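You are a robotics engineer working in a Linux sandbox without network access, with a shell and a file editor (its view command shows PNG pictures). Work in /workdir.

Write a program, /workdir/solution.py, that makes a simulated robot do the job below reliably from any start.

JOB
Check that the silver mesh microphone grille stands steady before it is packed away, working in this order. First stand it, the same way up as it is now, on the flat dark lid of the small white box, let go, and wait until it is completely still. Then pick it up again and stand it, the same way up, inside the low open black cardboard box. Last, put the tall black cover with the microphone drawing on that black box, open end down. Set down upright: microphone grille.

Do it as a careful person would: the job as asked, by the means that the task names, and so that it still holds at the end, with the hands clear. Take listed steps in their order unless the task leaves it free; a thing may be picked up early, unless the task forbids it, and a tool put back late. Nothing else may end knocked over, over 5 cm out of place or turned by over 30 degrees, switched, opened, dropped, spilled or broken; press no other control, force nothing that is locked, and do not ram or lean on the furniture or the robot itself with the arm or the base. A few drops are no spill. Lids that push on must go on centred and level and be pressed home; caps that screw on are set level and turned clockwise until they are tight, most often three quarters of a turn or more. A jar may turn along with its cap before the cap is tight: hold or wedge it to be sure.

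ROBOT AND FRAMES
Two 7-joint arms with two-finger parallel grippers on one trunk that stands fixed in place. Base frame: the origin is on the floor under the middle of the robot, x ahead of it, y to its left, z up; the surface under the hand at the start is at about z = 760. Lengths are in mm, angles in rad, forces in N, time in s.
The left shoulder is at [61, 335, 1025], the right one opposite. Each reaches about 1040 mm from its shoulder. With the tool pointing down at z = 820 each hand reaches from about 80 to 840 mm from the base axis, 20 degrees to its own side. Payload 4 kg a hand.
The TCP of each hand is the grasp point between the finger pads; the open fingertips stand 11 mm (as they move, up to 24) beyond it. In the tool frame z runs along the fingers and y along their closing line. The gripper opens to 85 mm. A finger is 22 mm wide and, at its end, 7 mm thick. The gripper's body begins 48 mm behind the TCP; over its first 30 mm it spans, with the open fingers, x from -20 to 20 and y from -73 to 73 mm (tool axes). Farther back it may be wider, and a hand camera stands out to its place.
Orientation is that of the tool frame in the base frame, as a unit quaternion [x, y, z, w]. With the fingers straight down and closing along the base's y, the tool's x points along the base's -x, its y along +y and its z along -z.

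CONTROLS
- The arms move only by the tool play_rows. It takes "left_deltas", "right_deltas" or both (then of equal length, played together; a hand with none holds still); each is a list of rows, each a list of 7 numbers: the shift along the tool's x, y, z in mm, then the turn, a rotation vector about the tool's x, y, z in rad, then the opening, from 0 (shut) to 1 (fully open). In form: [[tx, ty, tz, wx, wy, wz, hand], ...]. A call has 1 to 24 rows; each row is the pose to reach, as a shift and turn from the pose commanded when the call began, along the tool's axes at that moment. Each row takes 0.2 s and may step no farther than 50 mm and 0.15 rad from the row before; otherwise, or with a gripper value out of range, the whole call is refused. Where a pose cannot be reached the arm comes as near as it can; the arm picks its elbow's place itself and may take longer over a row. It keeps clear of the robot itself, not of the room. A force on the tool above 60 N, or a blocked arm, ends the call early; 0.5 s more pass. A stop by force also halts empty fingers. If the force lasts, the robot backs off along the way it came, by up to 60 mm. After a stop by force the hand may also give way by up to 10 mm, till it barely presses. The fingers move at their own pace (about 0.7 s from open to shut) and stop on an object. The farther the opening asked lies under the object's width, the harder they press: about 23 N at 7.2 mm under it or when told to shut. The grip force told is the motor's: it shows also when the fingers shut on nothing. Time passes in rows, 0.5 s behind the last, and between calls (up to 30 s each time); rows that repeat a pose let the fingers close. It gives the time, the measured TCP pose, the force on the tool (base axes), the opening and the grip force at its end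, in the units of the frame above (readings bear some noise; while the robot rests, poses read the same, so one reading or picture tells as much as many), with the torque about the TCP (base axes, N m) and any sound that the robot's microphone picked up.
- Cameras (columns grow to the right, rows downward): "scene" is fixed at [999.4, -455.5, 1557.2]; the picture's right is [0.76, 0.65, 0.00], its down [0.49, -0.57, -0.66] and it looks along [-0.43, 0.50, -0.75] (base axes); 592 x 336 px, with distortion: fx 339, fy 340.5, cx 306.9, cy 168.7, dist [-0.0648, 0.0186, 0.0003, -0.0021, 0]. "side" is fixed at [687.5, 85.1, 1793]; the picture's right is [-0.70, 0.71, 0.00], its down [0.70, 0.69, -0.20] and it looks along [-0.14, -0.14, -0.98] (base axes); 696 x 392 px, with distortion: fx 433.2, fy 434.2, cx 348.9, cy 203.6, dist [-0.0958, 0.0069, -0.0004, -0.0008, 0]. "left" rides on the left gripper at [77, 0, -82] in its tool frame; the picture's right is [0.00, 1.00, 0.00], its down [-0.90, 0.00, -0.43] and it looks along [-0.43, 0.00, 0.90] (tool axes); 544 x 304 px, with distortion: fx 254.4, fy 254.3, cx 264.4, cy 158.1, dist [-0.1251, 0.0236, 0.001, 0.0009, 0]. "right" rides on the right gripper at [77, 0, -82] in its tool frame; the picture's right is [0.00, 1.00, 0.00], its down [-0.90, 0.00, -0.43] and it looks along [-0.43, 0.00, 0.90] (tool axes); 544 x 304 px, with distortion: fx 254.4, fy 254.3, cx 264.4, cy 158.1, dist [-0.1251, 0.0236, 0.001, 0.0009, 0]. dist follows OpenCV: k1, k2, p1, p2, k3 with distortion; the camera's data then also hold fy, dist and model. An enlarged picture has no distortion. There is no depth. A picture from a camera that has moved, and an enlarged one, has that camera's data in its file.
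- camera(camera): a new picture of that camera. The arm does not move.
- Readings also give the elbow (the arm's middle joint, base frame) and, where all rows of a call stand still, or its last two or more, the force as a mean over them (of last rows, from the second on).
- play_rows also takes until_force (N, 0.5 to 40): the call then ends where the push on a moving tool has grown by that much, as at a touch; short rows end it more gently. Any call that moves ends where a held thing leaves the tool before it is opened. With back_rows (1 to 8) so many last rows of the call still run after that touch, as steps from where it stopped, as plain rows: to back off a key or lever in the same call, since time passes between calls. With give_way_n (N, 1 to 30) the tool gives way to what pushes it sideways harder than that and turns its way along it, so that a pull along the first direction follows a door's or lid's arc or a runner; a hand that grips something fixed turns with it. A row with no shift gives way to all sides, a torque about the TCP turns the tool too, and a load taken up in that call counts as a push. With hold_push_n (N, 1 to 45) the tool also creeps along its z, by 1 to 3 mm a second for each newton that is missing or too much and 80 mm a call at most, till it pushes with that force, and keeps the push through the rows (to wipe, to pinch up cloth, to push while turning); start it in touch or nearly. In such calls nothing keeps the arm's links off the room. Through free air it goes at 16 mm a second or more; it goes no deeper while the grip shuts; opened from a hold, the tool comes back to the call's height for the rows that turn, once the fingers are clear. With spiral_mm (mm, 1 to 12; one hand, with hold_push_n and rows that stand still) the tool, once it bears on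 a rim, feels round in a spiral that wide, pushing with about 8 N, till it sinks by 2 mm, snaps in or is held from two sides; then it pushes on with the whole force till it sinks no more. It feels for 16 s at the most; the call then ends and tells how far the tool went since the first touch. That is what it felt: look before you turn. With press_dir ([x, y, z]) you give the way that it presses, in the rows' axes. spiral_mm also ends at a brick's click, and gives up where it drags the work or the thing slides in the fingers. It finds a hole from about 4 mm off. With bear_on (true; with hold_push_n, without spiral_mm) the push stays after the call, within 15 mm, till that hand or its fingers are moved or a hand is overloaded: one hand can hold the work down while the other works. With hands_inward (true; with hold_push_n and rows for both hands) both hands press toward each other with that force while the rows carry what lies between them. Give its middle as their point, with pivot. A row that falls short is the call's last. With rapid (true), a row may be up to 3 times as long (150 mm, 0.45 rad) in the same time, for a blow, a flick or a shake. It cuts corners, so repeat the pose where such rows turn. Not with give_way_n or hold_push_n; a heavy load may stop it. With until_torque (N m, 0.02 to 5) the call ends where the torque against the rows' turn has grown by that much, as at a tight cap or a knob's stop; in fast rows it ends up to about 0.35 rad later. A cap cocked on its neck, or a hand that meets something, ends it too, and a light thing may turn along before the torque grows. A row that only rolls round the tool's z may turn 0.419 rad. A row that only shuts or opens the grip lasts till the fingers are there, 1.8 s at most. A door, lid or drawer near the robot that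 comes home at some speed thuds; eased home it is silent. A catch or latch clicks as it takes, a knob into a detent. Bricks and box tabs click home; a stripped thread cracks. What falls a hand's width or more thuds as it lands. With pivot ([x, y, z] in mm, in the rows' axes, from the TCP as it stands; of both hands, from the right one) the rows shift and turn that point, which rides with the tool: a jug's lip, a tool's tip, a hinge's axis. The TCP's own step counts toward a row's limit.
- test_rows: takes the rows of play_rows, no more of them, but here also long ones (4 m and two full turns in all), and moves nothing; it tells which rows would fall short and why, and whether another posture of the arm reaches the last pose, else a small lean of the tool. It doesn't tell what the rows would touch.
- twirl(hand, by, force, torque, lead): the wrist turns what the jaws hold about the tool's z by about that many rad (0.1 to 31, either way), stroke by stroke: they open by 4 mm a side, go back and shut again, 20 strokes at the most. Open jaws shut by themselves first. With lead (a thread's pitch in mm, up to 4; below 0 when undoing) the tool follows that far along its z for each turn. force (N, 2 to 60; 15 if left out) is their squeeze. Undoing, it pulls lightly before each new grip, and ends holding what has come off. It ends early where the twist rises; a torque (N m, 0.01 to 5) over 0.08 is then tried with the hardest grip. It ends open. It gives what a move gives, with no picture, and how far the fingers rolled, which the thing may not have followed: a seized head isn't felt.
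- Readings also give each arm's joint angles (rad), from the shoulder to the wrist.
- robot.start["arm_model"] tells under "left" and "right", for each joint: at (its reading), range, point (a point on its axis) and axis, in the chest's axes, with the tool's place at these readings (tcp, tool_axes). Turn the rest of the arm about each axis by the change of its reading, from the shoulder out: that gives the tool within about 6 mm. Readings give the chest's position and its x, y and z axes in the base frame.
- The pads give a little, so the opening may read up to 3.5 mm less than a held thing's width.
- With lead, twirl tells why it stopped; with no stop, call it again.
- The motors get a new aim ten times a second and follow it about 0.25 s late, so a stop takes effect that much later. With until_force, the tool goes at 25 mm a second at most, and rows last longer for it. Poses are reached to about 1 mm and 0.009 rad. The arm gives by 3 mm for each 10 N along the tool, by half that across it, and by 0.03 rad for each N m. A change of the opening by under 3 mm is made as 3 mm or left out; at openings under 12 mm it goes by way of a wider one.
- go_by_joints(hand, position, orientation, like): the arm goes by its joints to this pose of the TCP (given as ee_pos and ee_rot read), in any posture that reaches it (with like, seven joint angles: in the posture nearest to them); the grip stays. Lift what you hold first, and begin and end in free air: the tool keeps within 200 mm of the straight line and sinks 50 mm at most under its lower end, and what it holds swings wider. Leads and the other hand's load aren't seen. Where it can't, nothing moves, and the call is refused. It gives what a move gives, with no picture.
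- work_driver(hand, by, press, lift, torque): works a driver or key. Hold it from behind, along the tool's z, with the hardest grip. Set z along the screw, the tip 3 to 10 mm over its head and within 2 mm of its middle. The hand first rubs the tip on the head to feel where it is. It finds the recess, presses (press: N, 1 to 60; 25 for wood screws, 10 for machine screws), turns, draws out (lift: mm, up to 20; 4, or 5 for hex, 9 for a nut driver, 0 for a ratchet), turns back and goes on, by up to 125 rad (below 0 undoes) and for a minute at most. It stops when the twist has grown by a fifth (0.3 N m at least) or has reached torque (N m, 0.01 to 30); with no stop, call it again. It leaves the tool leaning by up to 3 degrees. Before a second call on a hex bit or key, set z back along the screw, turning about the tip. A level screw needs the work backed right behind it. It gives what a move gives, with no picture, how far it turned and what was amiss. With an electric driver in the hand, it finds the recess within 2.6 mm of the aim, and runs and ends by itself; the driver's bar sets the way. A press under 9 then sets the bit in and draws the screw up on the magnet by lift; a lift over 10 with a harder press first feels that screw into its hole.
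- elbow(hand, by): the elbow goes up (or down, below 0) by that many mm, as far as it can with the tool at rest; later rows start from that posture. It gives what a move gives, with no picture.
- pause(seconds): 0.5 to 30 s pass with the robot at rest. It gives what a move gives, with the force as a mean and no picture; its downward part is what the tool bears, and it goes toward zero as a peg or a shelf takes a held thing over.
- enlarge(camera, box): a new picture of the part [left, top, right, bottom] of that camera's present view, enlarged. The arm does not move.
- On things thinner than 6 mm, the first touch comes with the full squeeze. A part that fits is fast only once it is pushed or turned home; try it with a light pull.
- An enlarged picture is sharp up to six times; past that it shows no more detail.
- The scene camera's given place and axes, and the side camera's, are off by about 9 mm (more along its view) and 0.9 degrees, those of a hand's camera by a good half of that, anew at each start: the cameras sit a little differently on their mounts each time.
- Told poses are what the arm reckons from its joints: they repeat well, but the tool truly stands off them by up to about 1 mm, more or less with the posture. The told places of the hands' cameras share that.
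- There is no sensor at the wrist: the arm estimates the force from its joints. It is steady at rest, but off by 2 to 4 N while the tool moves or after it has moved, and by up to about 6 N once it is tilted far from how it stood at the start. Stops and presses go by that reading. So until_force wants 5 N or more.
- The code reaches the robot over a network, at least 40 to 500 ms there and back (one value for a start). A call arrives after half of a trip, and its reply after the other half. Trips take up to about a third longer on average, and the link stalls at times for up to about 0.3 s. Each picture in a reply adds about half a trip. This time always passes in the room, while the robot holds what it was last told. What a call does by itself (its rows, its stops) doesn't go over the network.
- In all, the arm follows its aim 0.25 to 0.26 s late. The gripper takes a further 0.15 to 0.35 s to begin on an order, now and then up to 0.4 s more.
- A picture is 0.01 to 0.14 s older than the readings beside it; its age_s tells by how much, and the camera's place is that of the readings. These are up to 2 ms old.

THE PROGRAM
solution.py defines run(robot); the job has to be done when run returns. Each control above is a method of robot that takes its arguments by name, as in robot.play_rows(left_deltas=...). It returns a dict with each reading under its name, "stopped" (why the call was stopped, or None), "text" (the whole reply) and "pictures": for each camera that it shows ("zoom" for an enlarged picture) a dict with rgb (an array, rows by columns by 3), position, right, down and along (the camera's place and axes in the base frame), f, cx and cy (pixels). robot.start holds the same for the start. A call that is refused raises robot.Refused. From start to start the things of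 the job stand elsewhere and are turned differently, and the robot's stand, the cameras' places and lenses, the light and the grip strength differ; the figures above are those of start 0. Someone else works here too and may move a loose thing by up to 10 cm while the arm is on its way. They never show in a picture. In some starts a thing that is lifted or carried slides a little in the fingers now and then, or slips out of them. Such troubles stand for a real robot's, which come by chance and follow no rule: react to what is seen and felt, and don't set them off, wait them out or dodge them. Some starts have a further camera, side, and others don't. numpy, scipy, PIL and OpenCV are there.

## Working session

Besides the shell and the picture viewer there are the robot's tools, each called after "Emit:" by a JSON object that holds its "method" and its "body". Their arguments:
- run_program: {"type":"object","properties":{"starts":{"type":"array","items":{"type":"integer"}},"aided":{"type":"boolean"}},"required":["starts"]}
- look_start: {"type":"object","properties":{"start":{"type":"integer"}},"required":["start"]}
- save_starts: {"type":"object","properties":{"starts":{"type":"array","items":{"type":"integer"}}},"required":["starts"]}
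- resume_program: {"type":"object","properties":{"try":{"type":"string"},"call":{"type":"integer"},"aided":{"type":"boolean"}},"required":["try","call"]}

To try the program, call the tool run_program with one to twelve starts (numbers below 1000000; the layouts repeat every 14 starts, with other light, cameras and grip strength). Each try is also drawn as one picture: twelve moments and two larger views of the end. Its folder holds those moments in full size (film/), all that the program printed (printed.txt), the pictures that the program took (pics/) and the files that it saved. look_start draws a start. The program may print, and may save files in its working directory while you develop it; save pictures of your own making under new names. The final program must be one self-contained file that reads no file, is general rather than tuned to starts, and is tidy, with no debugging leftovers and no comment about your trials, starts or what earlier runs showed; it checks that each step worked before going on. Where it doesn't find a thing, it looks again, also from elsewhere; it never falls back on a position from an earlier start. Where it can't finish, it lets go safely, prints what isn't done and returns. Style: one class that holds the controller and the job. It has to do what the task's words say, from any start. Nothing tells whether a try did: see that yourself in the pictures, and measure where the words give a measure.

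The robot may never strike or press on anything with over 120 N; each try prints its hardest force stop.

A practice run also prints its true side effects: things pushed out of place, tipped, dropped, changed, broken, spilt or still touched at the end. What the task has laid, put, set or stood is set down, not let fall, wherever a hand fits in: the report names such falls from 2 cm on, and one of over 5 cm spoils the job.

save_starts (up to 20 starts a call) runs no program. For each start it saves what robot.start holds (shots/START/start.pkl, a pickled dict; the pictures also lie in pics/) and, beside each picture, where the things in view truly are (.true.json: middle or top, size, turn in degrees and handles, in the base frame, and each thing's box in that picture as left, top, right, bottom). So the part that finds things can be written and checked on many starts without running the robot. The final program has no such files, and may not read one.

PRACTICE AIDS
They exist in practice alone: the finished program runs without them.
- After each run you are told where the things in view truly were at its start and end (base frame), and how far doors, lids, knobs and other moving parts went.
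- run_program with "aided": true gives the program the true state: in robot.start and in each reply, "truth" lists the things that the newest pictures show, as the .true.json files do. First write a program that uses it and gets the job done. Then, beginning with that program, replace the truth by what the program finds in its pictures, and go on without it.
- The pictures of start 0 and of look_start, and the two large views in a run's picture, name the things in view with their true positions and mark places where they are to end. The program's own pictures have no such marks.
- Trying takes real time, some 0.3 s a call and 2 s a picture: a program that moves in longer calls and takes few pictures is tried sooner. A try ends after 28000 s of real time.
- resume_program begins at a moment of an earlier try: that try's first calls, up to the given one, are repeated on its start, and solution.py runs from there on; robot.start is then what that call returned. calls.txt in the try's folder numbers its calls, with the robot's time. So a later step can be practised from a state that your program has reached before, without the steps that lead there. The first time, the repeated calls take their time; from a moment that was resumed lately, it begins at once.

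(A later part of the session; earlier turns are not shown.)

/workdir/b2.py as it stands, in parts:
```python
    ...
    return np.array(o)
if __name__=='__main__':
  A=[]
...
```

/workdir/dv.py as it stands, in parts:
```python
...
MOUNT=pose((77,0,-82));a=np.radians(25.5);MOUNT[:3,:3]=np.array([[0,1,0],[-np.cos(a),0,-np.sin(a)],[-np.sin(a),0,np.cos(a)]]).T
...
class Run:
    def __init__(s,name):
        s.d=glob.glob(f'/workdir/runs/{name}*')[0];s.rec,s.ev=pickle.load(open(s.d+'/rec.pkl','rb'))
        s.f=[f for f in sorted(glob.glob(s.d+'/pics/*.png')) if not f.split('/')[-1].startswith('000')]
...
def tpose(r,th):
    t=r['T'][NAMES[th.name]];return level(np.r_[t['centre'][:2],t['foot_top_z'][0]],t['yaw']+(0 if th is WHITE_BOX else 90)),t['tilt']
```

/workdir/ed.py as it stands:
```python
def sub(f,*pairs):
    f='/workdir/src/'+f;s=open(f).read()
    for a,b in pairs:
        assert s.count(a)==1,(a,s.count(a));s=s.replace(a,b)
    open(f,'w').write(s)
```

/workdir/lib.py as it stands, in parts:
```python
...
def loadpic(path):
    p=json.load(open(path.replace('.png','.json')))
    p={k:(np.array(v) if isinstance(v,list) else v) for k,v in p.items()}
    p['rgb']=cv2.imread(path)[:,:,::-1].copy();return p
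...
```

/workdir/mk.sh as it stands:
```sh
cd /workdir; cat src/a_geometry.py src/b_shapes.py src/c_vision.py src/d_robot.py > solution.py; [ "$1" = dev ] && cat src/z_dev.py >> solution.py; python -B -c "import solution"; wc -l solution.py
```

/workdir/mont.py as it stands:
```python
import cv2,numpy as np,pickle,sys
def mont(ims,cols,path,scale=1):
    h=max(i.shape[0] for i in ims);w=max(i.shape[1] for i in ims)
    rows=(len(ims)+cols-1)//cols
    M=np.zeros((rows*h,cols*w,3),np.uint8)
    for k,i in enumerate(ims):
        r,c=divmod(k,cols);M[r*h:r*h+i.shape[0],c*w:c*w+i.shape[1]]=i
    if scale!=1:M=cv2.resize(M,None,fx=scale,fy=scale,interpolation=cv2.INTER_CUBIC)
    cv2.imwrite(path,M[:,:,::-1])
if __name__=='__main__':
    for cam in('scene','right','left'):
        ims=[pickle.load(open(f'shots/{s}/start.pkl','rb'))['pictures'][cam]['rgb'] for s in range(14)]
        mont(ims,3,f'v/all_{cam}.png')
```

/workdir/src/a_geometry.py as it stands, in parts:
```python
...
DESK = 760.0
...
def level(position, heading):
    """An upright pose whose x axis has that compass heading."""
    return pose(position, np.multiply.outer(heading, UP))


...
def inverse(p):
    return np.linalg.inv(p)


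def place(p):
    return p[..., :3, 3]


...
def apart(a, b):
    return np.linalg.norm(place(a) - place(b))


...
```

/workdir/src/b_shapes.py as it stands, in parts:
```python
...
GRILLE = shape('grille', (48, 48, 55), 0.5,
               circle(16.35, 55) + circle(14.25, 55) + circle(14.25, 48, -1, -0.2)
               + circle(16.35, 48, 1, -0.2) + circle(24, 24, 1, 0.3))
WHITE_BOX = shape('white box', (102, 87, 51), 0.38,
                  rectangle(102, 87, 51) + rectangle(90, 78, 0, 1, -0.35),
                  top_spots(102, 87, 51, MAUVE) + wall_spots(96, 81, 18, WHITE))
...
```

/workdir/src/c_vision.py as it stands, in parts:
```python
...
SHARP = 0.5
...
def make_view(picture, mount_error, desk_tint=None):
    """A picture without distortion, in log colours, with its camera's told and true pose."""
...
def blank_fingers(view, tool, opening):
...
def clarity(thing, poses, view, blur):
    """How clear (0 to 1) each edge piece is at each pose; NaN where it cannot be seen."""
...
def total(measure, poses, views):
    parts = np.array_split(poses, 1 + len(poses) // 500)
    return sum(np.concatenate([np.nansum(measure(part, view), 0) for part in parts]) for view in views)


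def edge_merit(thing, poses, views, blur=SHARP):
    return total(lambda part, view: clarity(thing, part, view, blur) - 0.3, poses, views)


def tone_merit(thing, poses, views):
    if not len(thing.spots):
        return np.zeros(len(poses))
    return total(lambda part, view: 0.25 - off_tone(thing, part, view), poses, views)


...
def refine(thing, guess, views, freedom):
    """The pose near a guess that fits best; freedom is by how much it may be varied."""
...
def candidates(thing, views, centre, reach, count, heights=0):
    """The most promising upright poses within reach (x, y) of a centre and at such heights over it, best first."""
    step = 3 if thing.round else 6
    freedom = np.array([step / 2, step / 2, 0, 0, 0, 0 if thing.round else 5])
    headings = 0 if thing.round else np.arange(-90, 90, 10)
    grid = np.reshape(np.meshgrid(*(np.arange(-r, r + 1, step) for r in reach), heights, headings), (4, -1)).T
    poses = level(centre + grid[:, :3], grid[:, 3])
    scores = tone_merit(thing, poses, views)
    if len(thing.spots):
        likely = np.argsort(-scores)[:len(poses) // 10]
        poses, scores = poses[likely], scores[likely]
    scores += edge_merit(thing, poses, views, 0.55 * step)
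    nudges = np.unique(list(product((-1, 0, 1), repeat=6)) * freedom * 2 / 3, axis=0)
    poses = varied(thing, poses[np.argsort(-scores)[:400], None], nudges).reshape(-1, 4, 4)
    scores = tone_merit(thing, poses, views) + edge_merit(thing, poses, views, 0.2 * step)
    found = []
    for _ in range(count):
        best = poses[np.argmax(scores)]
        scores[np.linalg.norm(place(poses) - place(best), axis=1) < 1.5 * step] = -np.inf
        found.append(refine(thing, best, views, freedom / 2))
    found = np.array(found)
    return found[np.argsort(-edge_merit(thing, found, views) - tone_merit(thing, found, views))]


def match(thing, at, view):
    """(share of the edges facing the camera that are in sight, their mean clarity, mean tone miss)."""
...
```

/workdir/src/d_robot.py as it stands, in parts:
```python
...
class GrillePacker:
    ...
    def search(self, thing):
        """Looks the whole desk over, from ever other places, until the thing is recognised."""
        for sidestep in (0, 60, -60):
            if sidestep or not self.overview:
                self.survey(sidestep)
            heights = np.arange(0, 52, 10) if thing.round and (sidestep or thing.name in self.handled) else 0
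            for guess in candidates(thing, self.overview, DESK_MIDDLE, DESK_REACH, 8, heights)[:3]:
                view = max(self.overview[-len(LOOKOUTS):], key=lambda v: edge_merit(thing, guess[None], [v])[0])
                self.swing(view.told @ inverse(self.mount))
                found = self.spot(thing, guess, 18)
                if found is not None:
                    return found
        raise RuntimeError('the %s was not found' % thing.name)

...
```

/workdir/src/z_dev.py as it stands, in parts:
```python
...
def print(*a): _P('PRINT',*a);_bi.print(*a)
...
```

View /workdir/v/a.png

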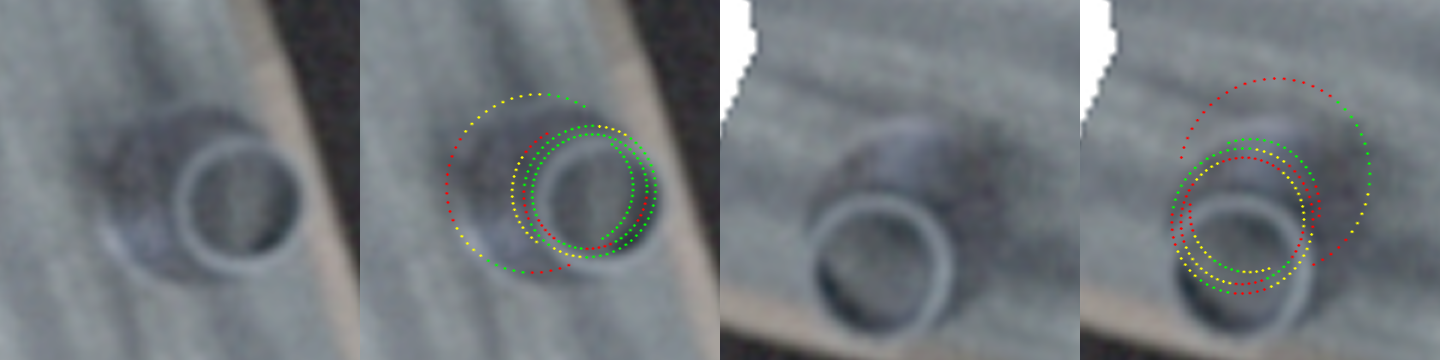

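```bash
cd /workdir; cat > b4.py <<'E'
from dv import *
import sys
DESK_MIDDLE, DESK_REACH = np.array([610.0, 20.0, DESK]), (450, 420)
def overview(R,degrade=0):
    me=R.rec[5]['me'];vs=[]
    rng=np.random.default_rng(0)
    for n in range(0,6):
        p=lib.loadpic(R.f[n-1] if n else R.d+'/pics/000_left.png')
        if degrade:
            i=cv2.GaussianBlur(p['rgb'].astype(np.float32),(0,0),0.7*degrade)+rng.normal(size=p['rgb'].shape)*2*degrade
            p['rgb']=np.clip(i,0,255).astype(np.uint8)
        v=make_view(p,me,R.rec[5].get('tint'))
        blank_fingers(v,v.told@inverse(MOUNT),85);vs.append(v)
    return vs
RUNS=[d.split('/')[-1] for d in sorted(glob.glob('/workdir/runs/01[679]_*')+glob.glob('/workdir/runs/0[2-9]?_*')) if glob.glob(d+'/rec.pkl')]
if __name__=='__main__':
  for name in RUNS:
    R=Run(name);tp,_=tpose(R.rec[5],GRILLE);out=[]
    for dg in (0,1):
        vs=overview(R,dg);t=refine(GRILLE,tp,vs,(1.5,1.5,0,0,0,0))
        out.append('true %5.1f '%edge_merit(GRILLE,t[None],vs)[0]+' '.join('%.2f'%match(GRILLE,t,v)[1] for v in vs))
        c=candidates(GRILLE,vs,DESK_MIDDLE,DESK_REACH,8)
        c=[q for q in c if apart(q,t)>30]
        if c:out.append('false %5.1f '%edge_merit(GRILLE,c[0][None],vs)[0]+' '.join('%.2f'%match(GRILLE,c[0],v)[1] for v in vs))
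    print(name,' | '.join(out).replace('0.00','----').replace('0.','.'),flush=True)
E
python b4.py
```

```text
016_start15 true  64.2 .77 .74 .78 .74 ---- ---- | false  34.8 .53 .48 .47 ---- .40 .47 | true  6.1 .74 .73 .74 .71 ---- ---- | false  36.1 .46 .43 .47 ---- .54 .47
016_start18 true  7.4 .72 .78 .76 .78 ---- ---- | false  41.1 .50 .47 .51 ---- .54 .48 | true  64.3 .68 .74 .72 .74 ---- ---- | false  4.7 .48 .48 .52 ---- .53 .47
017_start14 true  57.6 .68 .63 .75 .60 ---- ---- | false  31.4 .42 .74 .48 ---- .56 .49 | true  49.1 .62 .58 .71 .54 ---- ---- | false  35.0 .43 .45 .49 .50 .48 .48
017_start16 true  29.2 ---- .65 ---- .68 ---- ---- | false  34.0 .46 .38 .48 ---- .57 .51 | true  26.7 ---- .62 ---- .65 ---- ---- | false  37.1 .52 .51 .49 ---- .42 .47
017_start17 true  45.3 .57 .57 .61 .56 ---- .35 | false  33.9 .57 .46 .49 ---- .40 .45 | true  38.4 .53 .52 .57 .52 ---- .40 | false  37.3 .58 .50 .50 ---- .40 .48
017_start19 true  42.3 .64 .70 .71 .70 ---- ---- | false  34.2 .43 .47 .48 .49 .51 .45 | true  37.9 .63 .65 .67 .65 ---- ---- | false  36.7 .44 .48 .47 ---- .48 .51
017_start20 true  25.1 .63 .63 .70 ---- ---- ---- | false  35.9 .48 ---- .53 ---- .55 .52 | true  22.1 .56 .58 .67 ---- ---- ---- | false  37.4 .51 .48 .53 ---- .42 .46
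017_start21 true  57.3 .63 .74 .72 .67 ---- ---- | false  34.5 .49 .45 .46 .49 .55 .41 | true  49.9 .56 .69 .69 .62 ---- ---- | false  36.2 .48 .45 .47 .48 .59 .44
017_start22 true  57.0 .76 .77 ---- .79 ---- ---- | false  36.5 .51 .44 .51 ---- .47 .46 | true  53.8 .71 .75 ---- .77 ---- ---- | false  39.7 .45 .48 .46 ---- .53 .56
017_start23 true  73.2 .71 .82 .75 .83 ---- ---- | false  34.8 .50 .47 .46 .48 .44 .42 | true  67.5 .67 .79 .73 .79 ---- ---- | false  37.6 .47 .44 .49 ---- .58 .49
017_start24 true  73.4 .79 .81 .81 .77 ---- ---- | false  36.9 .50 .44 .47 ---- .58 .49 | true  67.6 .75 .77 .77 .73 ---- ---- | false  4.6 .54 .46 .50 ---- .57 .53
017_start25 true  59.8 .57 .70 .81 .69 ---- ---- | false  32.9 .45 ---- .49 ---- .57 .48 | true  52.2 .51 .65 .77 .64 ---- ---- | false  36.7 .46 .46 .50 .47 .46 .50
017_start26 true  56.2 .80 .74 .72 .73 ---- ---- | false  33.0 .51 .49 .50 ---- .39 .43 | true  51.4 .77 .68 .71 .70 ---- ---- | false  35.3 .52 .51 .50 ---- .40 .43
017_start27 true  54.2 ---- .75 .76 .73 ---- ---- | false  39.2 .50 .48 .45 ---- .52 .50 | true  52.5 ---- .74 .73 .73 ---- ---- | false  42.5 .49 .46 .50 ---- .53 .55
019_start22 true  55.6 .76 .75 ---- .77 ---- ---- | false  36.4 .46 .46 .47 ---- .52 .54 | true  52.6 .71 .74 ---- .75 ---- ---- | false  39.2 .46 .48 .48 ---- .53 .55
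019_start28 true  55.6 .56 .69 .73 .62 ---- ---- | false  35.2 .52 .46 .48 .48 ---- .43 | true  47.7 .57 .62 .62 .58 ---- ---- | false  38.3 .56 .49 .48 ---- .43 .46
019_start29 true  56.1 .63 .74 .75 .71 ---- ---- | false  39.5 .50 .41 .54 ---- .51 .49 | true  51.5 .60 .70 .71 .67 ---- ---- | false  41.3 .56 .49 .51 ---- .45 .48
019_start30 true  26.2 ---- .63 ---- .62 ---- ---- | false  35.1 .47 .44 .49 .47 .42 .50 | true  24.3 ---- .60 ---- .60 ---- ---- | false  34.9 .45 .43 .47 .47 .45 .52
```

```bash
cd /workdir; cat > b5.py <<'E'
from b4 import *
def sums(thing,poses,views,blur):
    s=total(lambda p,v: clarity(thing,p,v,blur),poses,views)
    n=total(lambda p,v: np.isfinite(clarity(thing,p,v,blur))*1.,poses,views)
    return s,n
for name in RUNS:
    R=Run(name);tp,_=tpose(R.rec[5],GRILLE);out=[]
    for dg in (1,):
        vs=overview(R,dg)
        grid=np.reshape(np.meshgrid(*(np.arange(-r,r+1,3) for r in DESK_REACH),0),(3,-1)).T
        poses=level(DESK_MIDDLE+grid,np.zeros(len(grid)))
        s,n=sums(GRILLE,poses,vs,1.65);near=np.linalg.norm(place(poses)-place(tp),axis=1)<4.5
        for bar in (.3,.35,.4,.45,.5):
            m=s-bar*n;out.append('%5d'%np.sum(m[~near]>m[near].max()))
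        m=s/(n+30);out.append('mean %5d'%np.sum(m[~near]>m[near].max()))
        m=(s-.3*n)/np.sqrt(n+10);out.append('z %5d'%np.sum(m[~near]>m[near].max()))
        m=(s-.35*n)/np.sqrt(n+10);out.append('z %5d'%np.sum(m[~near]>m[near].max()))
    print(name,*out,flush=True)
E
python b5.py
```

```text
016_start15     0     0     0     0     0 mean     0 z     0 z     0
016_start18     0     0     0     0     0 mean     0 z     0 z     0
017_start14     2     0     0     0     0 mean     0 z     0 z     0
017_start16  1724   590    89     4     0 mean     2 z    34 z     3
017_start17    30    18    10     4     0 mean     4 z    10 z     6
017_start19   318    82     7     0     0 mean     0 z     3 z     0
017_start20  3683  1653   431    53     2 mean    91 z   268 z    67
017_start21     1     0     0     0     0 mean     0 z     0 z     0
017_start22     0     0     0     0     0 mean     0 z     0 z     0
017_start23     0     0     0     0     0 mean     0 z     0 z     0
017_start24     0     0     0     0     0 mean     0 z     0 z     0
017_start25     0     0     0     0     0 mean     0 z     0 z     0
017_start26     0     0     0     0     0 mean     0 z     0 z     0
017_start27     0     0     0     0     0 mean     0 z     0 z     0
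019_start22     0     0     0     0     0 mean     0 z     0 z     0
019_start28     6     0     0     0     0 mean     0 z     0 z     0
019_start29     7     0     0     0     0 mean     0 z     0 z     0
019_start30  1185   357    65     1     0 mean     0 z    15 z     0
```

```bash
cd /workdir; python - <<'E'
from ed import sub
sub('c_vision.py',('''def edge_merit(thing, poses, views, blur=SHARP):
    return total(lambda part, view: clarity(thing, part, view, blur) - 0.3, poses, views)
''','''def edge_merit(thing, poses, views, blur=SHARP, by_chance=0.3):
    return total(lambda part, view: clarity(thing, part, view, blur) - by_chance, poses, views)
'''),
('''    step = 3 if thing.round else 6
''','''    step, by_chance = (3, 0.5) if thing.round else (6, 0.3)
'''),
("scores += edge_merit(thing, poses, views, 0.55 * step)","scores += edge_merit(thing, poses, views, 0.55 * step, by_chance)"),
("edge_merit(thing, poses, views, 0.2 * step)","edge_merit(thing, poses, views, 0.2 * step, by_chance)"),
("np.argsort(-edge_merit(thing, found, views) - tone_merit","np.argsort(-edge_merit(thing, found, views, SHARP, by_chance) - tone_merit"),
("< 1.5 * step] = -np.inf","< max(1.5 * step, reach[0] / 25)] = -np.inf"))
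E
cat > b6.py <<'E'
from b4 import *
for name in RUNS:
    R=Run(name);out=[];vs=overview(R,1)
    for th in TH.values():
        tp,_=tpose(R.rec[5],th)
        if th is WHITE_BOX:tp[2,3]=760
        c=candidates(th,vs,DESK_MIDDLE,DESK_REACH,8)
        m=edge_merit(th,c,vs,SHARP,.5 if th.round else .3)+tone_merit(th,c,vs)
        ok=np.array([apart(q,tp)<12 for q in c]);far=np.array([apart(q,tp)>40 for q in c])
        out.append('%s r%d %3.0f/%3.0f'%(th.name[:5],ok.argmax() if ok.any() else 9,m[ok].max() if ok.any() else -99,m[far].max() if far.any() else -99))
    print(name,*out,sep=' | ',flush=True)
E
python b6.py
```

```text
016_start15 | grill r0  33/  3 | white r0  27/  5 | black r0  40/ 20 | cover r0  30/ 14
016_start18 | grill r0  34/  4 | white r0  18/  2 | black r0  31/ 22 | cover r0  46/ 17
017_start14 | grill r0  19/  3 | white r0  24/-99 | black r0  38/ 17 | cover r0  39/ 13
017_start16 | grill r0  11/  3 | white r0  25/ -2 | black r0  42/ 24 | cover r0  46/ 12
017_start17 | grill r0   6/  3 | white r0  25/ -4 | black r0  36/ 23 | cover r0  35/ 14
017_start19 | grill r0  17/  4 | white r0  25/ -2 | black r0  38/ 25 | cover r0  34/ 13
017_start20 | grill r0   9/  3 | white r0  23/  0 | black r0  35/ 22 | cover r0  37/ 18
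017_start21 | grill r0  21/  3 | white r0  23/  0 | black r0  38/ 23 | cover r0  47/ 13
017_start22 | grill r0  31/  4 | white r0  30/-99 | black r0  35/ 20 | cover r0  47/ 13
017_start23 | grill r0  38/  3 | white r0  24/ -6 | black r0  39/ 24 | cover r0  44/ 13
017_start24 | grill r0  37/  5 | white r0  24/ -0 | black r0  40/ 21 | cover r0  46/ 14
017_start25 | grill r0  22/  4 | white r0  25/ -0 | black r0  40/ 18 | cover r0  55/ 14
017_start26 | grill r0  27/  4 | white r0  31/-99 | black r0  39/ 22 | cover r0  42/ 12
017_start27 | grill r0  30/  4 | white r0  23/  1 | black r0  37/ 22 | cover r0  43/ 13
019_start22 | grill r0  30/  5 | white r0  30/-99 | black r0  34/ 16 | cover r0  48/ 13
019_start28 | grill r0  16/  5 | white r0  27/ -0 | black r0  44/ 25 | cover r0  46/ 15
019_start29 | grill r0  25/  4 | white r0  29/  6 | black r0  36/ 22 | cover r0  36/ 13
019_start30 | grill r0   8/  2 | white r0  24/ -2 | black r0  32/ 20 | cover r0  43/ 12
```

```bash
cd /workdir; python - <<'E'
from ed import sub
sub('d_robot.py',("DESK_REACH, 8, heights)[:3]","DESK_REACH, 8, heights)[:4]"))
E
sh mk.sh dev
```

```text
981 solution.py
```

Emit:
{"method": "run_program", "body": {"starts": [30,31,32,33,34,35,36,37,38,39,40,41], "aided": true}}

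```text
start 30: the program ran to its end; ended at 235 s after 168 calls; force stops 0; side effects: none; picture: runs/020_start30/film.png
truly, at the start (base frame, mm): microphone grille middle [247.0, 193.0, 787.0], turned 7.0 degrees; cable box lid middle [868.0, -88.0, 807.0], turned -112.0 degrees; microphone box top [893.0, 5.0, 764.0], turned -115.0 degrees; microphone box lid middle [496.0, -96.0, 823.0], turned 71.0 degrees; microphone box middle [893.0, 5.0, 785.0], turned -115.0 degrees; music keyboard cord middle [621.0, -87.0, 768.0]; top c piano key middle [662.0, 46.0, 783.0], turned to -0.0 degrees (shut 0.0, open 4.0); high b piano key middle [671.0, 63.0, 783.0], turned to -0.0 degrees (shut 0.0, open 4.0); high a piano key middle [681.0, 83.0, 783.0], turned to -0.0 degrees (shut 0.0, open 4.0); high g piano key middle [693.0, 100.0, 783.0], turned to -0.0 degrees (shut 0.0, open 4.0); earphone case lid middle [430.0, 450.0, 779.0], turned to -0.0 degrees (shut 0.0, open 120.0); high f piano key middle [709.0, 114.0, 783.0], turned to -0.0 degrees (shut 0.0, open 4.0); high a sharp piano key middle [697.0, 58.0, 787.0], turned to -0.0 degrees (shut 0.0, open 4.0); earphone case middle [430.0, 450.0, 766.0], turned -90.0 degrees; high g sharp piano key middle [710.0, 75.0, 787.0], turned to -0.0 degrees (shut 0.0, open 4.0); high e piano key middle [720.0, 129.0, 783.0], turned to -0.0 degrees (shut 0.0, open 4.0)
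truly, at the end (base frame, mm): microphone grille middle [881.0, 14.0, 791.0], turned 87.0 degrees; cable box lid middle [869.0, -88.0, 807.0], turned -112.0 degrees; microphone box top [895.0, 6.0, 764.0], turned -114.0 degrees; microphone box lid middle [895.0, 6.0, 827.0], turned 66.0 degrees; microphone box middle [895.0, 6.0, 785.0], turned -114.0 degrees; high g piano key middle [693.0, 100.0, 783.0], turned to -0.0 degrees (shut 0.0, open 4.0); high a piano key middle [681.0, 83.0, 783.0], turned to -0.0 degrees (shut 0.0, open 4.0); high f piano key middle [709.0, 114.0, 783.0], turned to -0.0 degrees (shut 0.0, open 4.0); high b piano key middle [671.0, 63.0, 783.0], turned to -0.0 degrees (shut 0.0, open 4.0); high g sharp piano key middle [710.0, 75.0, 787.0], turned to -0.0 degrees (shut 0.0, open 4.0); high f sharp piano key middle [722.0, 91.0, 787.0], turned to -0.0 degrees (shut 0.0, open 4.0); high a sharp piano key middle [697.0, 58.0, 787.0], turned to -0.0 degrees (shut 0.0, open 4.0); high e piano key middle [720.0, 129.0, 783.0], turned to -0.0 degrees (shut 0.0, open 4.0); top c piano key middle [662.0, 46.0, 783.0], turned to -0.0 degrees (shut 0.0, open 4.0); high d piano key middle [730.0, 149.0, 783.0], turned to -0.0 degrees (shut 0.0, open 4.0); high d sharp piano key middle [746.0, 124.0, 787.0], turned to -0.0 degrees (shut 0.0, open 4.0)
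truly, parts that move: top c piano key turns from 0 (shut) to 4 (open) degrees: -0 at the start, -0 to -0 on the way, -0 at the end; high b piano key turns from 0 (shut) to 4 (open) degrees: -0 at the start, -0 to -0 on the way, -0 at the end; high a piano key turns from 0 (shut) to 4 (open) degrees: -0 at the start, -0 to -0 on the way, -0 at the end; high g piano key turns from 0 (shut) to 4 (open) degrees: -0 at the start, -0 to -0 on the way, -0 at the end; earphone case lid turns from 0 (shut) to 120 (open) degrees: -0 at the start, -0 to -0 on the way, -0 at the end; high f piano key turns from 0 (shut) to 4 (open) degrees: -0 at the start, -0 to -0 on the way, -0 at the end; high a sharp piano key turns from 0 (shut) to 4 (open) degrees: -0 at the start, -0 to -0 on the way, -0 at the end; high g sharp piano key turns from 0 (shut) to 4 (open) degrees: -0 at the start, -0 to -0 on the way, -0 at the end
Done: the grille stood steady and is packed under its cover.

start 31: the program ran to its end; ended at 255 s after 216 calls; force stops 0; side effects: none; picture: runs/020_start31/film.png
truly, at the start (base frame, mm): microphone grille middle [526.0, 42.0, 787.0], turned -144.0 degrees; cable box lid middle [868.0, -88.0, 807.0], turned -112.0 degrees; microphone box top [893.0, 5.0, 764.0], turned -115.0 degrees; microphone box lid middle [483.0, -177.0, 823.0], turned 164.0 degrees; microphone box middle [893.0, 5.0, 785.0], turned -115.0 degrees; top c piano key middle [662.0, 46.0, 783.0], turned to -0.0 degrees (shut 0.0, open 4.0); high b piano key middle [671.0, 63.0, 783.0], turned to -0.0 degrees (shut 0.0, open 4.0); high a piano key middle [681.0, 83.0, 783.0], turned to -0.0 degrees (shut 0.0, open 4.0); music keyboard cord middle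 [621.0, -87.0, 768.0]; high g piano key middle [693.0, 100.0, 783.0], turned to -0.0 degrees (shut 0.0, open 4.0); high a sharp piano key middle [697.0, 58.0, 787.0], turned to -0.0 degrees (shut 0.0, open 4.0); high f piano key middle [709.0, 114.0, 783.0], turned to -0.0 degrees (shut 0.0, open 4.0); high g sharp piano key middle [710.0, 75.0, 787.0], turned to -0.0 degrees (shut 0.0, open 4.0); high e piano key middle [720.0, 129.0, 783.0], turned to -0.0 degrees (shut 0.0, open 4.0); high f sharp piano key middle [722.0, 91.0, 787.0], turned to -0.0 degrees (shut 0.0, open 4.0); high d piano key middle [730.0, 149.0, 783.0], turned to -0.0 degrees (shut 0.0, open 4.0)
truly, at the end (base frame, mm): microphone grille middle [884.0, 14.0, 791.0], turned -170.0 degrees; cable box lid middle [868.0, -88.0, 807.0], turned -112.0 degrees; microphone box top [898.0, 6.0, 764.0], turned -115.0 degrees; microphone box lid middle [898.0, 6.0, 827.0], turned -115.0 degrees; microphone box middle [898.0, 6.0, 785.0], turned -115.0 degrees; high a piano key middle [681.0, 83.0, 783.0], turned to -0.0 degrees (shut 0.0, open 4.0); high g piano key middle [693.0, 100.0, 783.0], turned to -0.0 degrees (shut 0.0, open 4.0); high b piano key middle [671.0, 63.0, 783.0], turned to -0.0 degrees (shut 0.0, open 4.0); high f piano key middle [709.0, 114.0, 783.0], turned to -0.0 degrees (shut 0.0, open 4.0); high g sharp piano key middle [710.0, 75.0, 787.0], turned to -0.0 degrees (shut 0.0, open 4.0); high a sharp piano key middle [697.0, 58.0, 787.0], turned to -0.0 degrees (shut 0.0, open 4.0); high f sharp piano key middle [722.0, 91.0, 787.0], turned to -0.0 degrees (shut 0.0, open 4.0); high e piano key middle [720.0, 129.0, 783.0], turned to -0.0 degrees (shut 0.0, open 4.0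); top c piano key middle [662.0, 46.0, 783.0], turned to -0.0 degrees (shut 0.0, open 4.0); high d piano key middle [730.0, 149.0, 783.0], turned to -0.0 degrees (shut 0.0, open 4.0); high d sharp piano key middle [746.0, 124.0, 787.0], turned to -0.0 degrees (shut 0.0, open 4.0)
truly, parts that move: top c piano key turns from 0 (shut) to 4 (open) degrees: -0 at the start, -0 to -0 on the way, -0 at the end; high b piano key turns from 0 (shut) to 4 (open) degrees: -0 at the start, -0 to -0 on the way, -0 at the end; high a piano key turns from 0 (shut) to 4 (open) degrees: -0 at the start, -0 to -0 on the way, -0 at the end; high g piano key turns from 0 (shut) to 4 (open) degrees: -0 at the start, -0 to -0 on the way, -0 at the end; high a sharp piano key turns from 0 (shut) to 4 (open) degrees: -0 at the start, -0 to -0 on the way, -0 at the end; high f piano key turns from 0 (shut) to 4 (open) degrees: -0 at the start, -0 to -0 on the way, -0 at the end; high g sharp piano key turns from 0 (shut) to 4 (open) degrees: -0 at the start, -0 to -0 on the way, -0 at the end; high e piano key turns from 0 (shut) to 4 (open) degrees: -0 at the start, -0 to -0 on the way, -0 at the end
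Setback: the cover does not show in the fingers
Done: the grille stood steady and is packed under its cover.

start 32: the program ran to its end; ended at 314 s after 162 calls; force stops 0; side effects: none; picture: runs/020_start32/film.png
truly, at the start (base frame, mm): microphone grille middle [356.0, 57.0, 787.0], turned -65.0 degrees; cable box lid middle [918.0, -138.0, 807.0], turned -112.0 degrees; microphone box top [943.0, -45.0, 764.0], turned -115.0 degrees; microphone box lid middle [543.0, -155.0, 823.0], turned 66.0 degrees; microphone box middle [943.0, -45.0, 785.0], turned -115.0 degrees; music keyboard cord middle [671.0, -137.0, 768.0]; top c piano key middle [712.0, -4.0, 783.0], turned to -0.0 degrees (shut 0.0, open 4.0); high b piano key middle [721.0, 13.0, 783.0], turned to -0.0 degrees (shut 0.0, open 4.0); high a piano key middle [731.0, 33.0, 783.0], turned to -0.0 degrees (shut 0.0, open 4.0); high g piano key middle [743.0, 50.0, 783.0], turned to -0.0 degrees (shut 0.0, open 4.0); earphone case lid middle [480.0, 400.0, 779.0], turned to -0.0 degrees (shut 0.0, open 120.0); high a sharp piano key middle [747.0, 8.0, 787.0], turned to -0.0 degrees (shut 0.0, open 4.0); high f piano key middle [759.0, 64.0, 783.0], turned to -0.0 degrees (shut 0.0, open 4.0); high g sharp piano key middle [760.0, 25.0, 787.0], turned to -0.0 degrees (shut 0.0, open 4.0); high e piano key middle [770.0, 79.0, 783.0], turned to -0.0 degrees (shut 0.0, open 4.0); earphone case middle [480.0, 400.0, 766.0], turned -90.0 degrees
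truly, at the end (base frame, mm): microphone grille middle [934.0, -37.0, 791.0], turned -5.0 degrees; cable box lid middle [918.0, -138.0, 807.0], turned -112.0 degrees; microphone box top [948.0, -43.0, 764.0], turned -115.0 degrees; microphone box lid middle [948.0, -44.0, 827.0], turned 65.0 degrees; microphone box middle [948.0, -43.0, 785.0], turned -115.0 degrees; high a piano key middle [731.0, 33.0, 783.0], turned to -0.0 degrees (shut 0.0, open 4.0); high g piano key middle [743.0, 50.0, 783.0], turned to -0.0 degrees (shut 0.0, open 4.0); high b piano key middle [721.0, 13.0, 783.0], turned to -0.0 degrees (shut 0.0, open 4.0); high f piano key middle [759.0, 64.0, 783.0], turned to -0.0 degrees (shut 0.0, open 4.0); top c piano key middle [712.0, -4.0, 783.0], turned to -0.0 degrees (shut 0.0, open 4.0); high g sharp piano key middle [760.0, 25.0, 787.0], turned to -0.0 degrees (shut 0.0, open 4.0); high a sharp piano key middle [747.0, 8.0, 787.0], turned to -0.0 degrees (shut 0.0, open 4.0); high e piano key middle [770.0, 79.0, 783.0], turned to -0.0 degrees (shut 0.0, open 4.0); high f sharp piano key middle [772.0, 41.0, 787.0], turned to -0.0 degrees (shut 0.0, open 4.0); high d piano key middle [780.0, 99.0, 783.0], turned to -0.0 degrees (shut 0.0, open 4.0); high d sharp piano key middle [796.0, 74.0, 787.0], turned to -0.0 degrees (shut 0.0, open 4.0)
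truly, parts that move: top c piano key turns from 0 (shut) to 4 (open) degrees: -0 at the start, -0 to -0 on the way, -0 at the end; high b piano key turns from 0 (shut) to 4 (open) degrees: -0 at the start, -0 to -0 on the way, -0 at the end; high a piano key turns from 0 (shut) to 4 (open) degrees: -0 at the start, -0 to -0 on the way, -0 at the end; high g piano key turns from 0 (shut) to 4 (open) degrees: -0 at the start, -0 to -0 on the way, -0 at the end; earphone case lid turns from 0 (shut) to 120 (open) degrees: -0 at the start, -0 to -0 on the way, -0 at the end; high a sharp piano key turns from 0 (shut) to 4 (open) degrees: -0 at the start, -0 to -0 on the way, -0 at the end; high f piano key turns from 0 (shut) to 4 (open) degrees: -0 at the start, -0 to -0 on the way, -0 at the end; high g sharp piano key turns from 0 (shut) to 4 (open) degrees: -0 at the start, -0 to -0 on the way, -0 at the end
Done: the grille stood steady and is packed under its cover.

start 33: the program ran to its end; ended at 280 s after 171 calls; force stops 0; side effects: none; picture: runs/020_start33/film.png
truly, at the start (base frame, mm): microphone grille middle [298.0, 124.0, 787.0], turned 59.0 degrees; cable box lid middle [868.0, -87.0, 807.0], turned -112.0 degrees; microphone box top [893.0, 5.0, 764.0], turned -115.0 degrees; microphone box lid middle [474.0, -152.0, 823.0], turned 166.0 degrees; microphone box middle [893.0, 5.0, 785.0], turned -115.0 degrees; mouse pad middle [653.0, 334.0, 761.0], turned -118.0 degrees; high a piano key middle [681.0, 83.0, 783.0], turned to -0.0 degrees (shut 0.0, open 4.0); high g piano key middle [693.0, 100.0, 783.0], turned to -0.0 degrees (shut 0.0, open 4.0); sticky note middle [834.0, 302.0, 1002.0], turned -112.0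 degrees; high b piano key middle [671.0, 64.0, 783.0], turned to -0.0 degrees (shut 0.0, open 4.0); high f piano key middle [709.0, 115.0, 783.0], turned to -0.0 degrees (shut 0.0, open 4.0); top c piano key middle [662.0, 46.0, 783.0], turned to -0.0 degrees (shut 0.0, open 4.0); high e piano key middle [720.0, 129.0, 783.0], turned to -0.0 degrees (shut 0.0, open 4.0); high d piano key middle [730.0, 149.0, 783.0], turned to -0.0 degrees (shut 0.0, open 4.0); high a sharp piano key middle [697.0, 58.0, 787.0], turned to -0.0 degrees (shut 0.0, open 4.0); high g sharp piano key middle [710.0, 75.0, 787.0], turned to -0.0 degrees (shut 0.0, open 4.0)
truly, at the end (base frame, mm): microphone grille middle [881.0, 13.0, 791.0], turned 139.0 degrees; cable box lid middle [868.0, -88.0, 807.0], turned -112.0 degrees; microphone box top [897.0, 6.0, 764.0], turned -115.0 degrees; microphone box lid middle [896.0, 7.0, 827.0], turned -115.0 degrees; microphone box middle [897.0, 6.0, 785.0], turned -115.0 degrees; high g piano key middle [693.0, 100.0, 783.0], turned to -0.0 degrees (shut 0.0, open 4.0); high a piano key middle [681.0, 83.0, 783.0], turned to -0.0 degrees (shut 0.0, open 4.0); high f piano key middle [709.0, 115.0, 783.0], turned to -0.0 degrees (shut 0.0, open 4.0); high b piano key middle [671.0, 64.0, 783.0], turned to -0.0 degrees (shut 0.0, open 4.0); high g sharp piano key middle [710.0, 75.0, 787.0], turned to -0.0 degrees (shut 0.0, open 4.0); high f sharp piano key middle [722.0, 91.0, 787.0], turned to -0.0 degrees (shut 0.0, open 4.0); high a sharp piano key middle [697.0, 58.0, 787.0], turned to -0.0 degrees (shut 0.0, open 4.0); high e piano key middle [720.0, 129.0, 783.0], turned to -0.0 degrees (shut 0.0, open 4.0); top c piano key middle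 [662.0, 46.0, 783.0], turned to -0.0 degrees (shut 0.0, open 4.0); high d piano key middle [730.0, 149.0, 783.0], turned to -0.0 degrees (shut 0.0, open 4.0); high d sharp piano key middle [746.0, 124.0, 787.0], turned to -0.0 degrees (shut 0.0, open 4.0)
truly, parts that move: high a piano key turns from 0 (shut) to 4 (open) degrees: -0 at the start, -0 to -0 on the way, -0 at the end; high g piano key turns from 0 (shut) to 4 (open) degrees: -0 at the start, -0 to -0 on the way, -0 at the end; high b piano key turns from 0 (shut) to 4 (open) degrees: -0 at the start, -0 to -0 on the way, -0 at the end; high f piano key turns from 0 (shut) to 4 (open) degrees: -0 at the start, -0 to -0 on the way, -0 at the end; top c piano key turns from 0 (shut) to 4 (open) degrees: -0 at the start, -0 to -0 on the way, -0 at the end; high e piano key turns from 0 (shut) to 4 (open) degrees: -0 at the start, -0 to -0 on the way, -0 at the end; high d piano key turns from 0 (shut) to 4 (open) degrees: -0 at the start, -0 to -0 on the way, -0 at the end; high a sharp piano key turns from 0 (shut) to 4 (open) degrees: -0 at the start, -0 to -0 on the way, -0 at the end
Done: the grille stood steady and is packed under its cover.

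start 34: the program ran to its end; ended at 236 s after 172 calls; force stops 0; side effects: none; picture: runs/020_start34/film.png
truly, at the start (base frame, mm): microphone grille middle [333.0, -107.0, 787.0], turned -171.0 degrees; cable box lid middle [868.0, -138.0, 807.0], turned -112.0 degrees; microphone box top [893.0, -45.0, 764.0], turned -115.0 degrees; microphone box lid middle [471.0, -168.0, 823.0], turned 78.0 degrees; microphone box middle [893.0, -45.0, 785.0], turned -115.0 degrees; top c piano key middle [662.0, -4.0, 783.0], turned to -0.0 degrees (shut 0.0, open 4.0); high b piano key middle [671.0, 13.0, 783.0], turned to -0.0 degrees (shut 0.0, open 4.0); high a piano key middle [681.0, 33.0, 783.0], turned to -0.0 degrees (shut 0.0, open 4.0); high g piano key middle [693.0, 50.0, 783.0], turned to -0.0 degrees (shut 0.0, open 4.0); music keyboard cord middle [621.0, -137.0, 768.0]; high a sharp piano key middle [697.0, 8.0, 787.0], turned to -0.0 degrees (shut 0.0, open 4.0); high f piano key middle [709.0, 64.0, 783.0], turned to -0.0 degrees (shut 0.0, open 4.0); high g sharp piano key middle [710.0, 25.0, 787.0], turned to -0.0 degrees (shut 0.0, open 4.0); high e piano key middle [720.0, 79.0, 783.0], turned to -0.0 degrees (shut 0.0, open 4.0); high f sharp piano key middle [722.0, 41.0, 787.0], turned to -0.0 degrees (shut 0.0, open 4.0); high d piano key middle [730.0, 99.0, 783.0], turned to -0.0 degrees (shut 0.0, open 4.0)
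truly, at the end (base frame, mm): microphone grille middle [882.0, -38.0, 791.0], turned -102.0 degrees; cable box lid middle [868.0, -138.0, 807.0], turned -112.0 degrees; microphone box top [895.0, -44.0, 764.0], turned -115.0 degrees; microphone box lid middle [897.0, -45.0, 827.0], turned 65.0 degrees; microphone box middle [895.0, -44.0, 785.0], turned -115.0 degrees; high a piano key middle [681.0, 33.0, 783.0], turned to -0.0 degrees (shut 0.0, open 4.0); high g piano key middle [693.0, 50.0, 783.0], turned to -0.0 degrees (shut 0.0, open 4.0); high b piano key middle [671.0, 13.0, 783.0], turned to -0.0 degrees (shut 0.0, open 4.0); high f piano key middle [709.0, 64.0, 783.0], turned to -0.0 degrees (shut 0.0, open 4.0); high g sharp piano key middle [710.0, 25.0, 787.0], turned to -0.0 degrees (shut 0.0, open 4.0); high a sharp piano key middle [697.0, 8.0, 787.0], turned to -0.0 degrees (shut 0.0, open 4.0); high f sharp piano key middle [722.0, 41.0, 787.0], turned to -0.0 degrees (shut 0.0, open 4.0); high e piano key middle [720.0, 79.0, 783.0], turned to -0.0 degrees (shut 0.0, open 4.0); top c piano key middle [662.0, -4.0, 783.0], turned to -0.0 degrees (shut 0.0, open 4.0); high d sharp piano key middle [746.0, 74.0, 787.0], turned to -0.0 degrees (shut 0.0, open 4.0); high d piano key middle [730.0, 99.0, 783.0], turned to -0.0 degrees (shut 0.0, open 4.0)
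truly, parts that move: top c piano key turns from 0 (shut) to 4 (open) degrees: -0 at the start, -0 to -0 on the way, -0 at the end; high b piano key turns from 0 (shut) to 4 (open) degrees: -0 at the start, -0 to -0 on the way, -0 at the end; high a piano key turns from 0 (shut) to 4 (open) degrees: -0 at the start, -0 to -0 on the way, -0 at the end; high g piano key turns from 0 (shut) to 4 (open) degrees: -0 at the start, -0 to -0 on the way, -0 at the end; high a sharp piano key turns from 0 (shut) to 4 (open) degrees: -0 at the start, -0 to -0 on the way, -0 at the end; high f piano key turns from 0 (shut) to 4 (open) degrees: -0 at the start, -0 to -0 on the way, -0 at the end; high g sharp piano key turns from 0 (shut) to 4 (open) degrees: -0 at the start, -0 to -0 on the way, -0 at the end; high e piano key turns from 0 (shut) to 4 (open) degrees: -0 at the start, -0 to -0 on the way, -0 at the end
Done: the grille stood steady and is packed under its cover.

start 35: the program ran to its end; ended at 277 s after 176 calls; force stops 0; side effects: none; picture: runs/020_start35/film.png
truly, at the start (base frame, mm): microphone grille middle [483.0, 86.0, 787.0], turned -92.0 degrees; cable box lid middle [868.0, -87.0, 807.0], turned -112.0 degrees; microphone box top [893.0, 5.0, 764.0], turned -115.0 degrees; microphone box lid middle [478.0, -66.0, 823.0], turned -152.0 degrees; microphone box middle [893.0, 5.0, 785.0], turned -115.0 degrees; music keyboard cord middle [621.0, -87.0, 768.0]; top c piano key middle [662.0, 46.0, 783.0], turned to -0.0 degrees (shut 0.0, open 4.0); high b piano key middle [671.0, 64.0, 783.0], turned to -0.0 degrees (shut 0.0, open 4.0); high a piano key middle [681.0, 83.0, 783.0], turned to -0.0 degrees (shut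 0.0, open 4.0); high g piano key middle [693.0, 100.0, 783.0], turned to -0.0 degrees (shut 0.0, open 4.0); high a sharp piano key middle [697.0, 58.0, 787.0], turned to -0.0 degrees (shut 0.0, open 4.0); sticky note middle [834.0, 302.0, 1002.0], turned -112.0 degrees; high f piano key middle [709.0, 115.0, 783.0], turned to -0.0 degrees (shut 0.0, open 4.0); high g sharp piano key middle [710.0, 75.0, 787.0], turned to -0.0 degrees (shut 0.0, open 4.0)
truly, at the end (base frame, mm): microphone grille middle [883.0, 13.0, 791.0], turned -56.0 degrees; cable box lid middle [868.0, -88.0, 807.0], turned -112.0 degrees; microphone box top [897.0, 6.0, 764.0], turned -115.0 degrees; microphone box lid middle [898.0, 5.0, 827.0], turned -115.0 degrees; microphone box middle [897.0, 6.0, 785.0], turned -115.0 degrees; high g piano key middle [693.0, 100.0, 783.0], turned to -0.0 degrees (shut 0.0, open 4.0); high a piano key middle [681.0, 83.0, 783.0], turned to -0.0 degrees (shut 0.0, open 4.0); high f piano key middle [709.0, 115.0, 783.0], turned to -0.0 degrees (shut 0.0, open 4.0); high g sharp piano key middle [710.0, 75.0, 787.0], turned to -0.0 degrees (shut 0.0, open 4.0); high b piano key middle [671.0, 64.0, 783.0], turned to -0.0 degrees (shut 0.0, open 4.0); high f sharp piano key middle [722.0, 91.0, 787.0], turned to -0.0 degrees (shut 0.0, open 4.0); high a sharp piano key middle [697.0, 58.0, 787.0], turned to -0.0 degrees (shut 0.0, open 4.0); high e piano key middle [720.0, 129.0, 783.0], turned to -0.0 degrees (shut 0.0, open 4.0); top c piano key middle [662.0, 46.0, 783.0], turned to -0.0 degrees (shut 0.0, open 4.0); high d piano key middle [730.0, 149.0, 783.0], turned to -0.0 degrees (shut 0.0, open 4.0); high d sharp piano key middle [746.0, 124.0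, 787.0], turned to -0.0 degrees (shut 0.0, open 4.0)
truly, parts that move: top c piano key turns from 0 (shut) to 4 (open) degrees: -0 at the start, -0 to -0 on the way, -0 at the end; high b piano key turns from 0 (shut) to 4 (open) degrees: -0 at the start, -0 to -0 on the way, -0 at the end; high a piano key turns from 0 (shut) to 4 (open) degrees: -0 at the start, -0 to -0 on the way, -0 at the end; high g piano key turns from 0 (shut) to 4 (open) degrees: -0 at the start, -0 to -0 on the way, -0 at the end; high a sharp piano key turns from 0 (shut) to 4 (open) degrees: -0 at the start, -0 to -0 on the way, -0 at the end; high f piano key turns from 0 (shut) to 4 (open) degrees: -0 at the start, -0 to -0 on the way, -0 at the end; high g sharp piano key turns from 0 (shut) to 4 (open) degrees: -0 at the start, -0 to -0 on the way, -0 at the end; high e piano key turns from 0 (shut) to 4 (open) degrees: -0 at the start, -0 to -0 on the way, -0 at the end
Done: the grille stood steady and is packed under its cover.

start 36: the program ran to its end; ended at 217 s after 177 calls; force stops 0; side effects: none; picture: runs/020_start36/film.png
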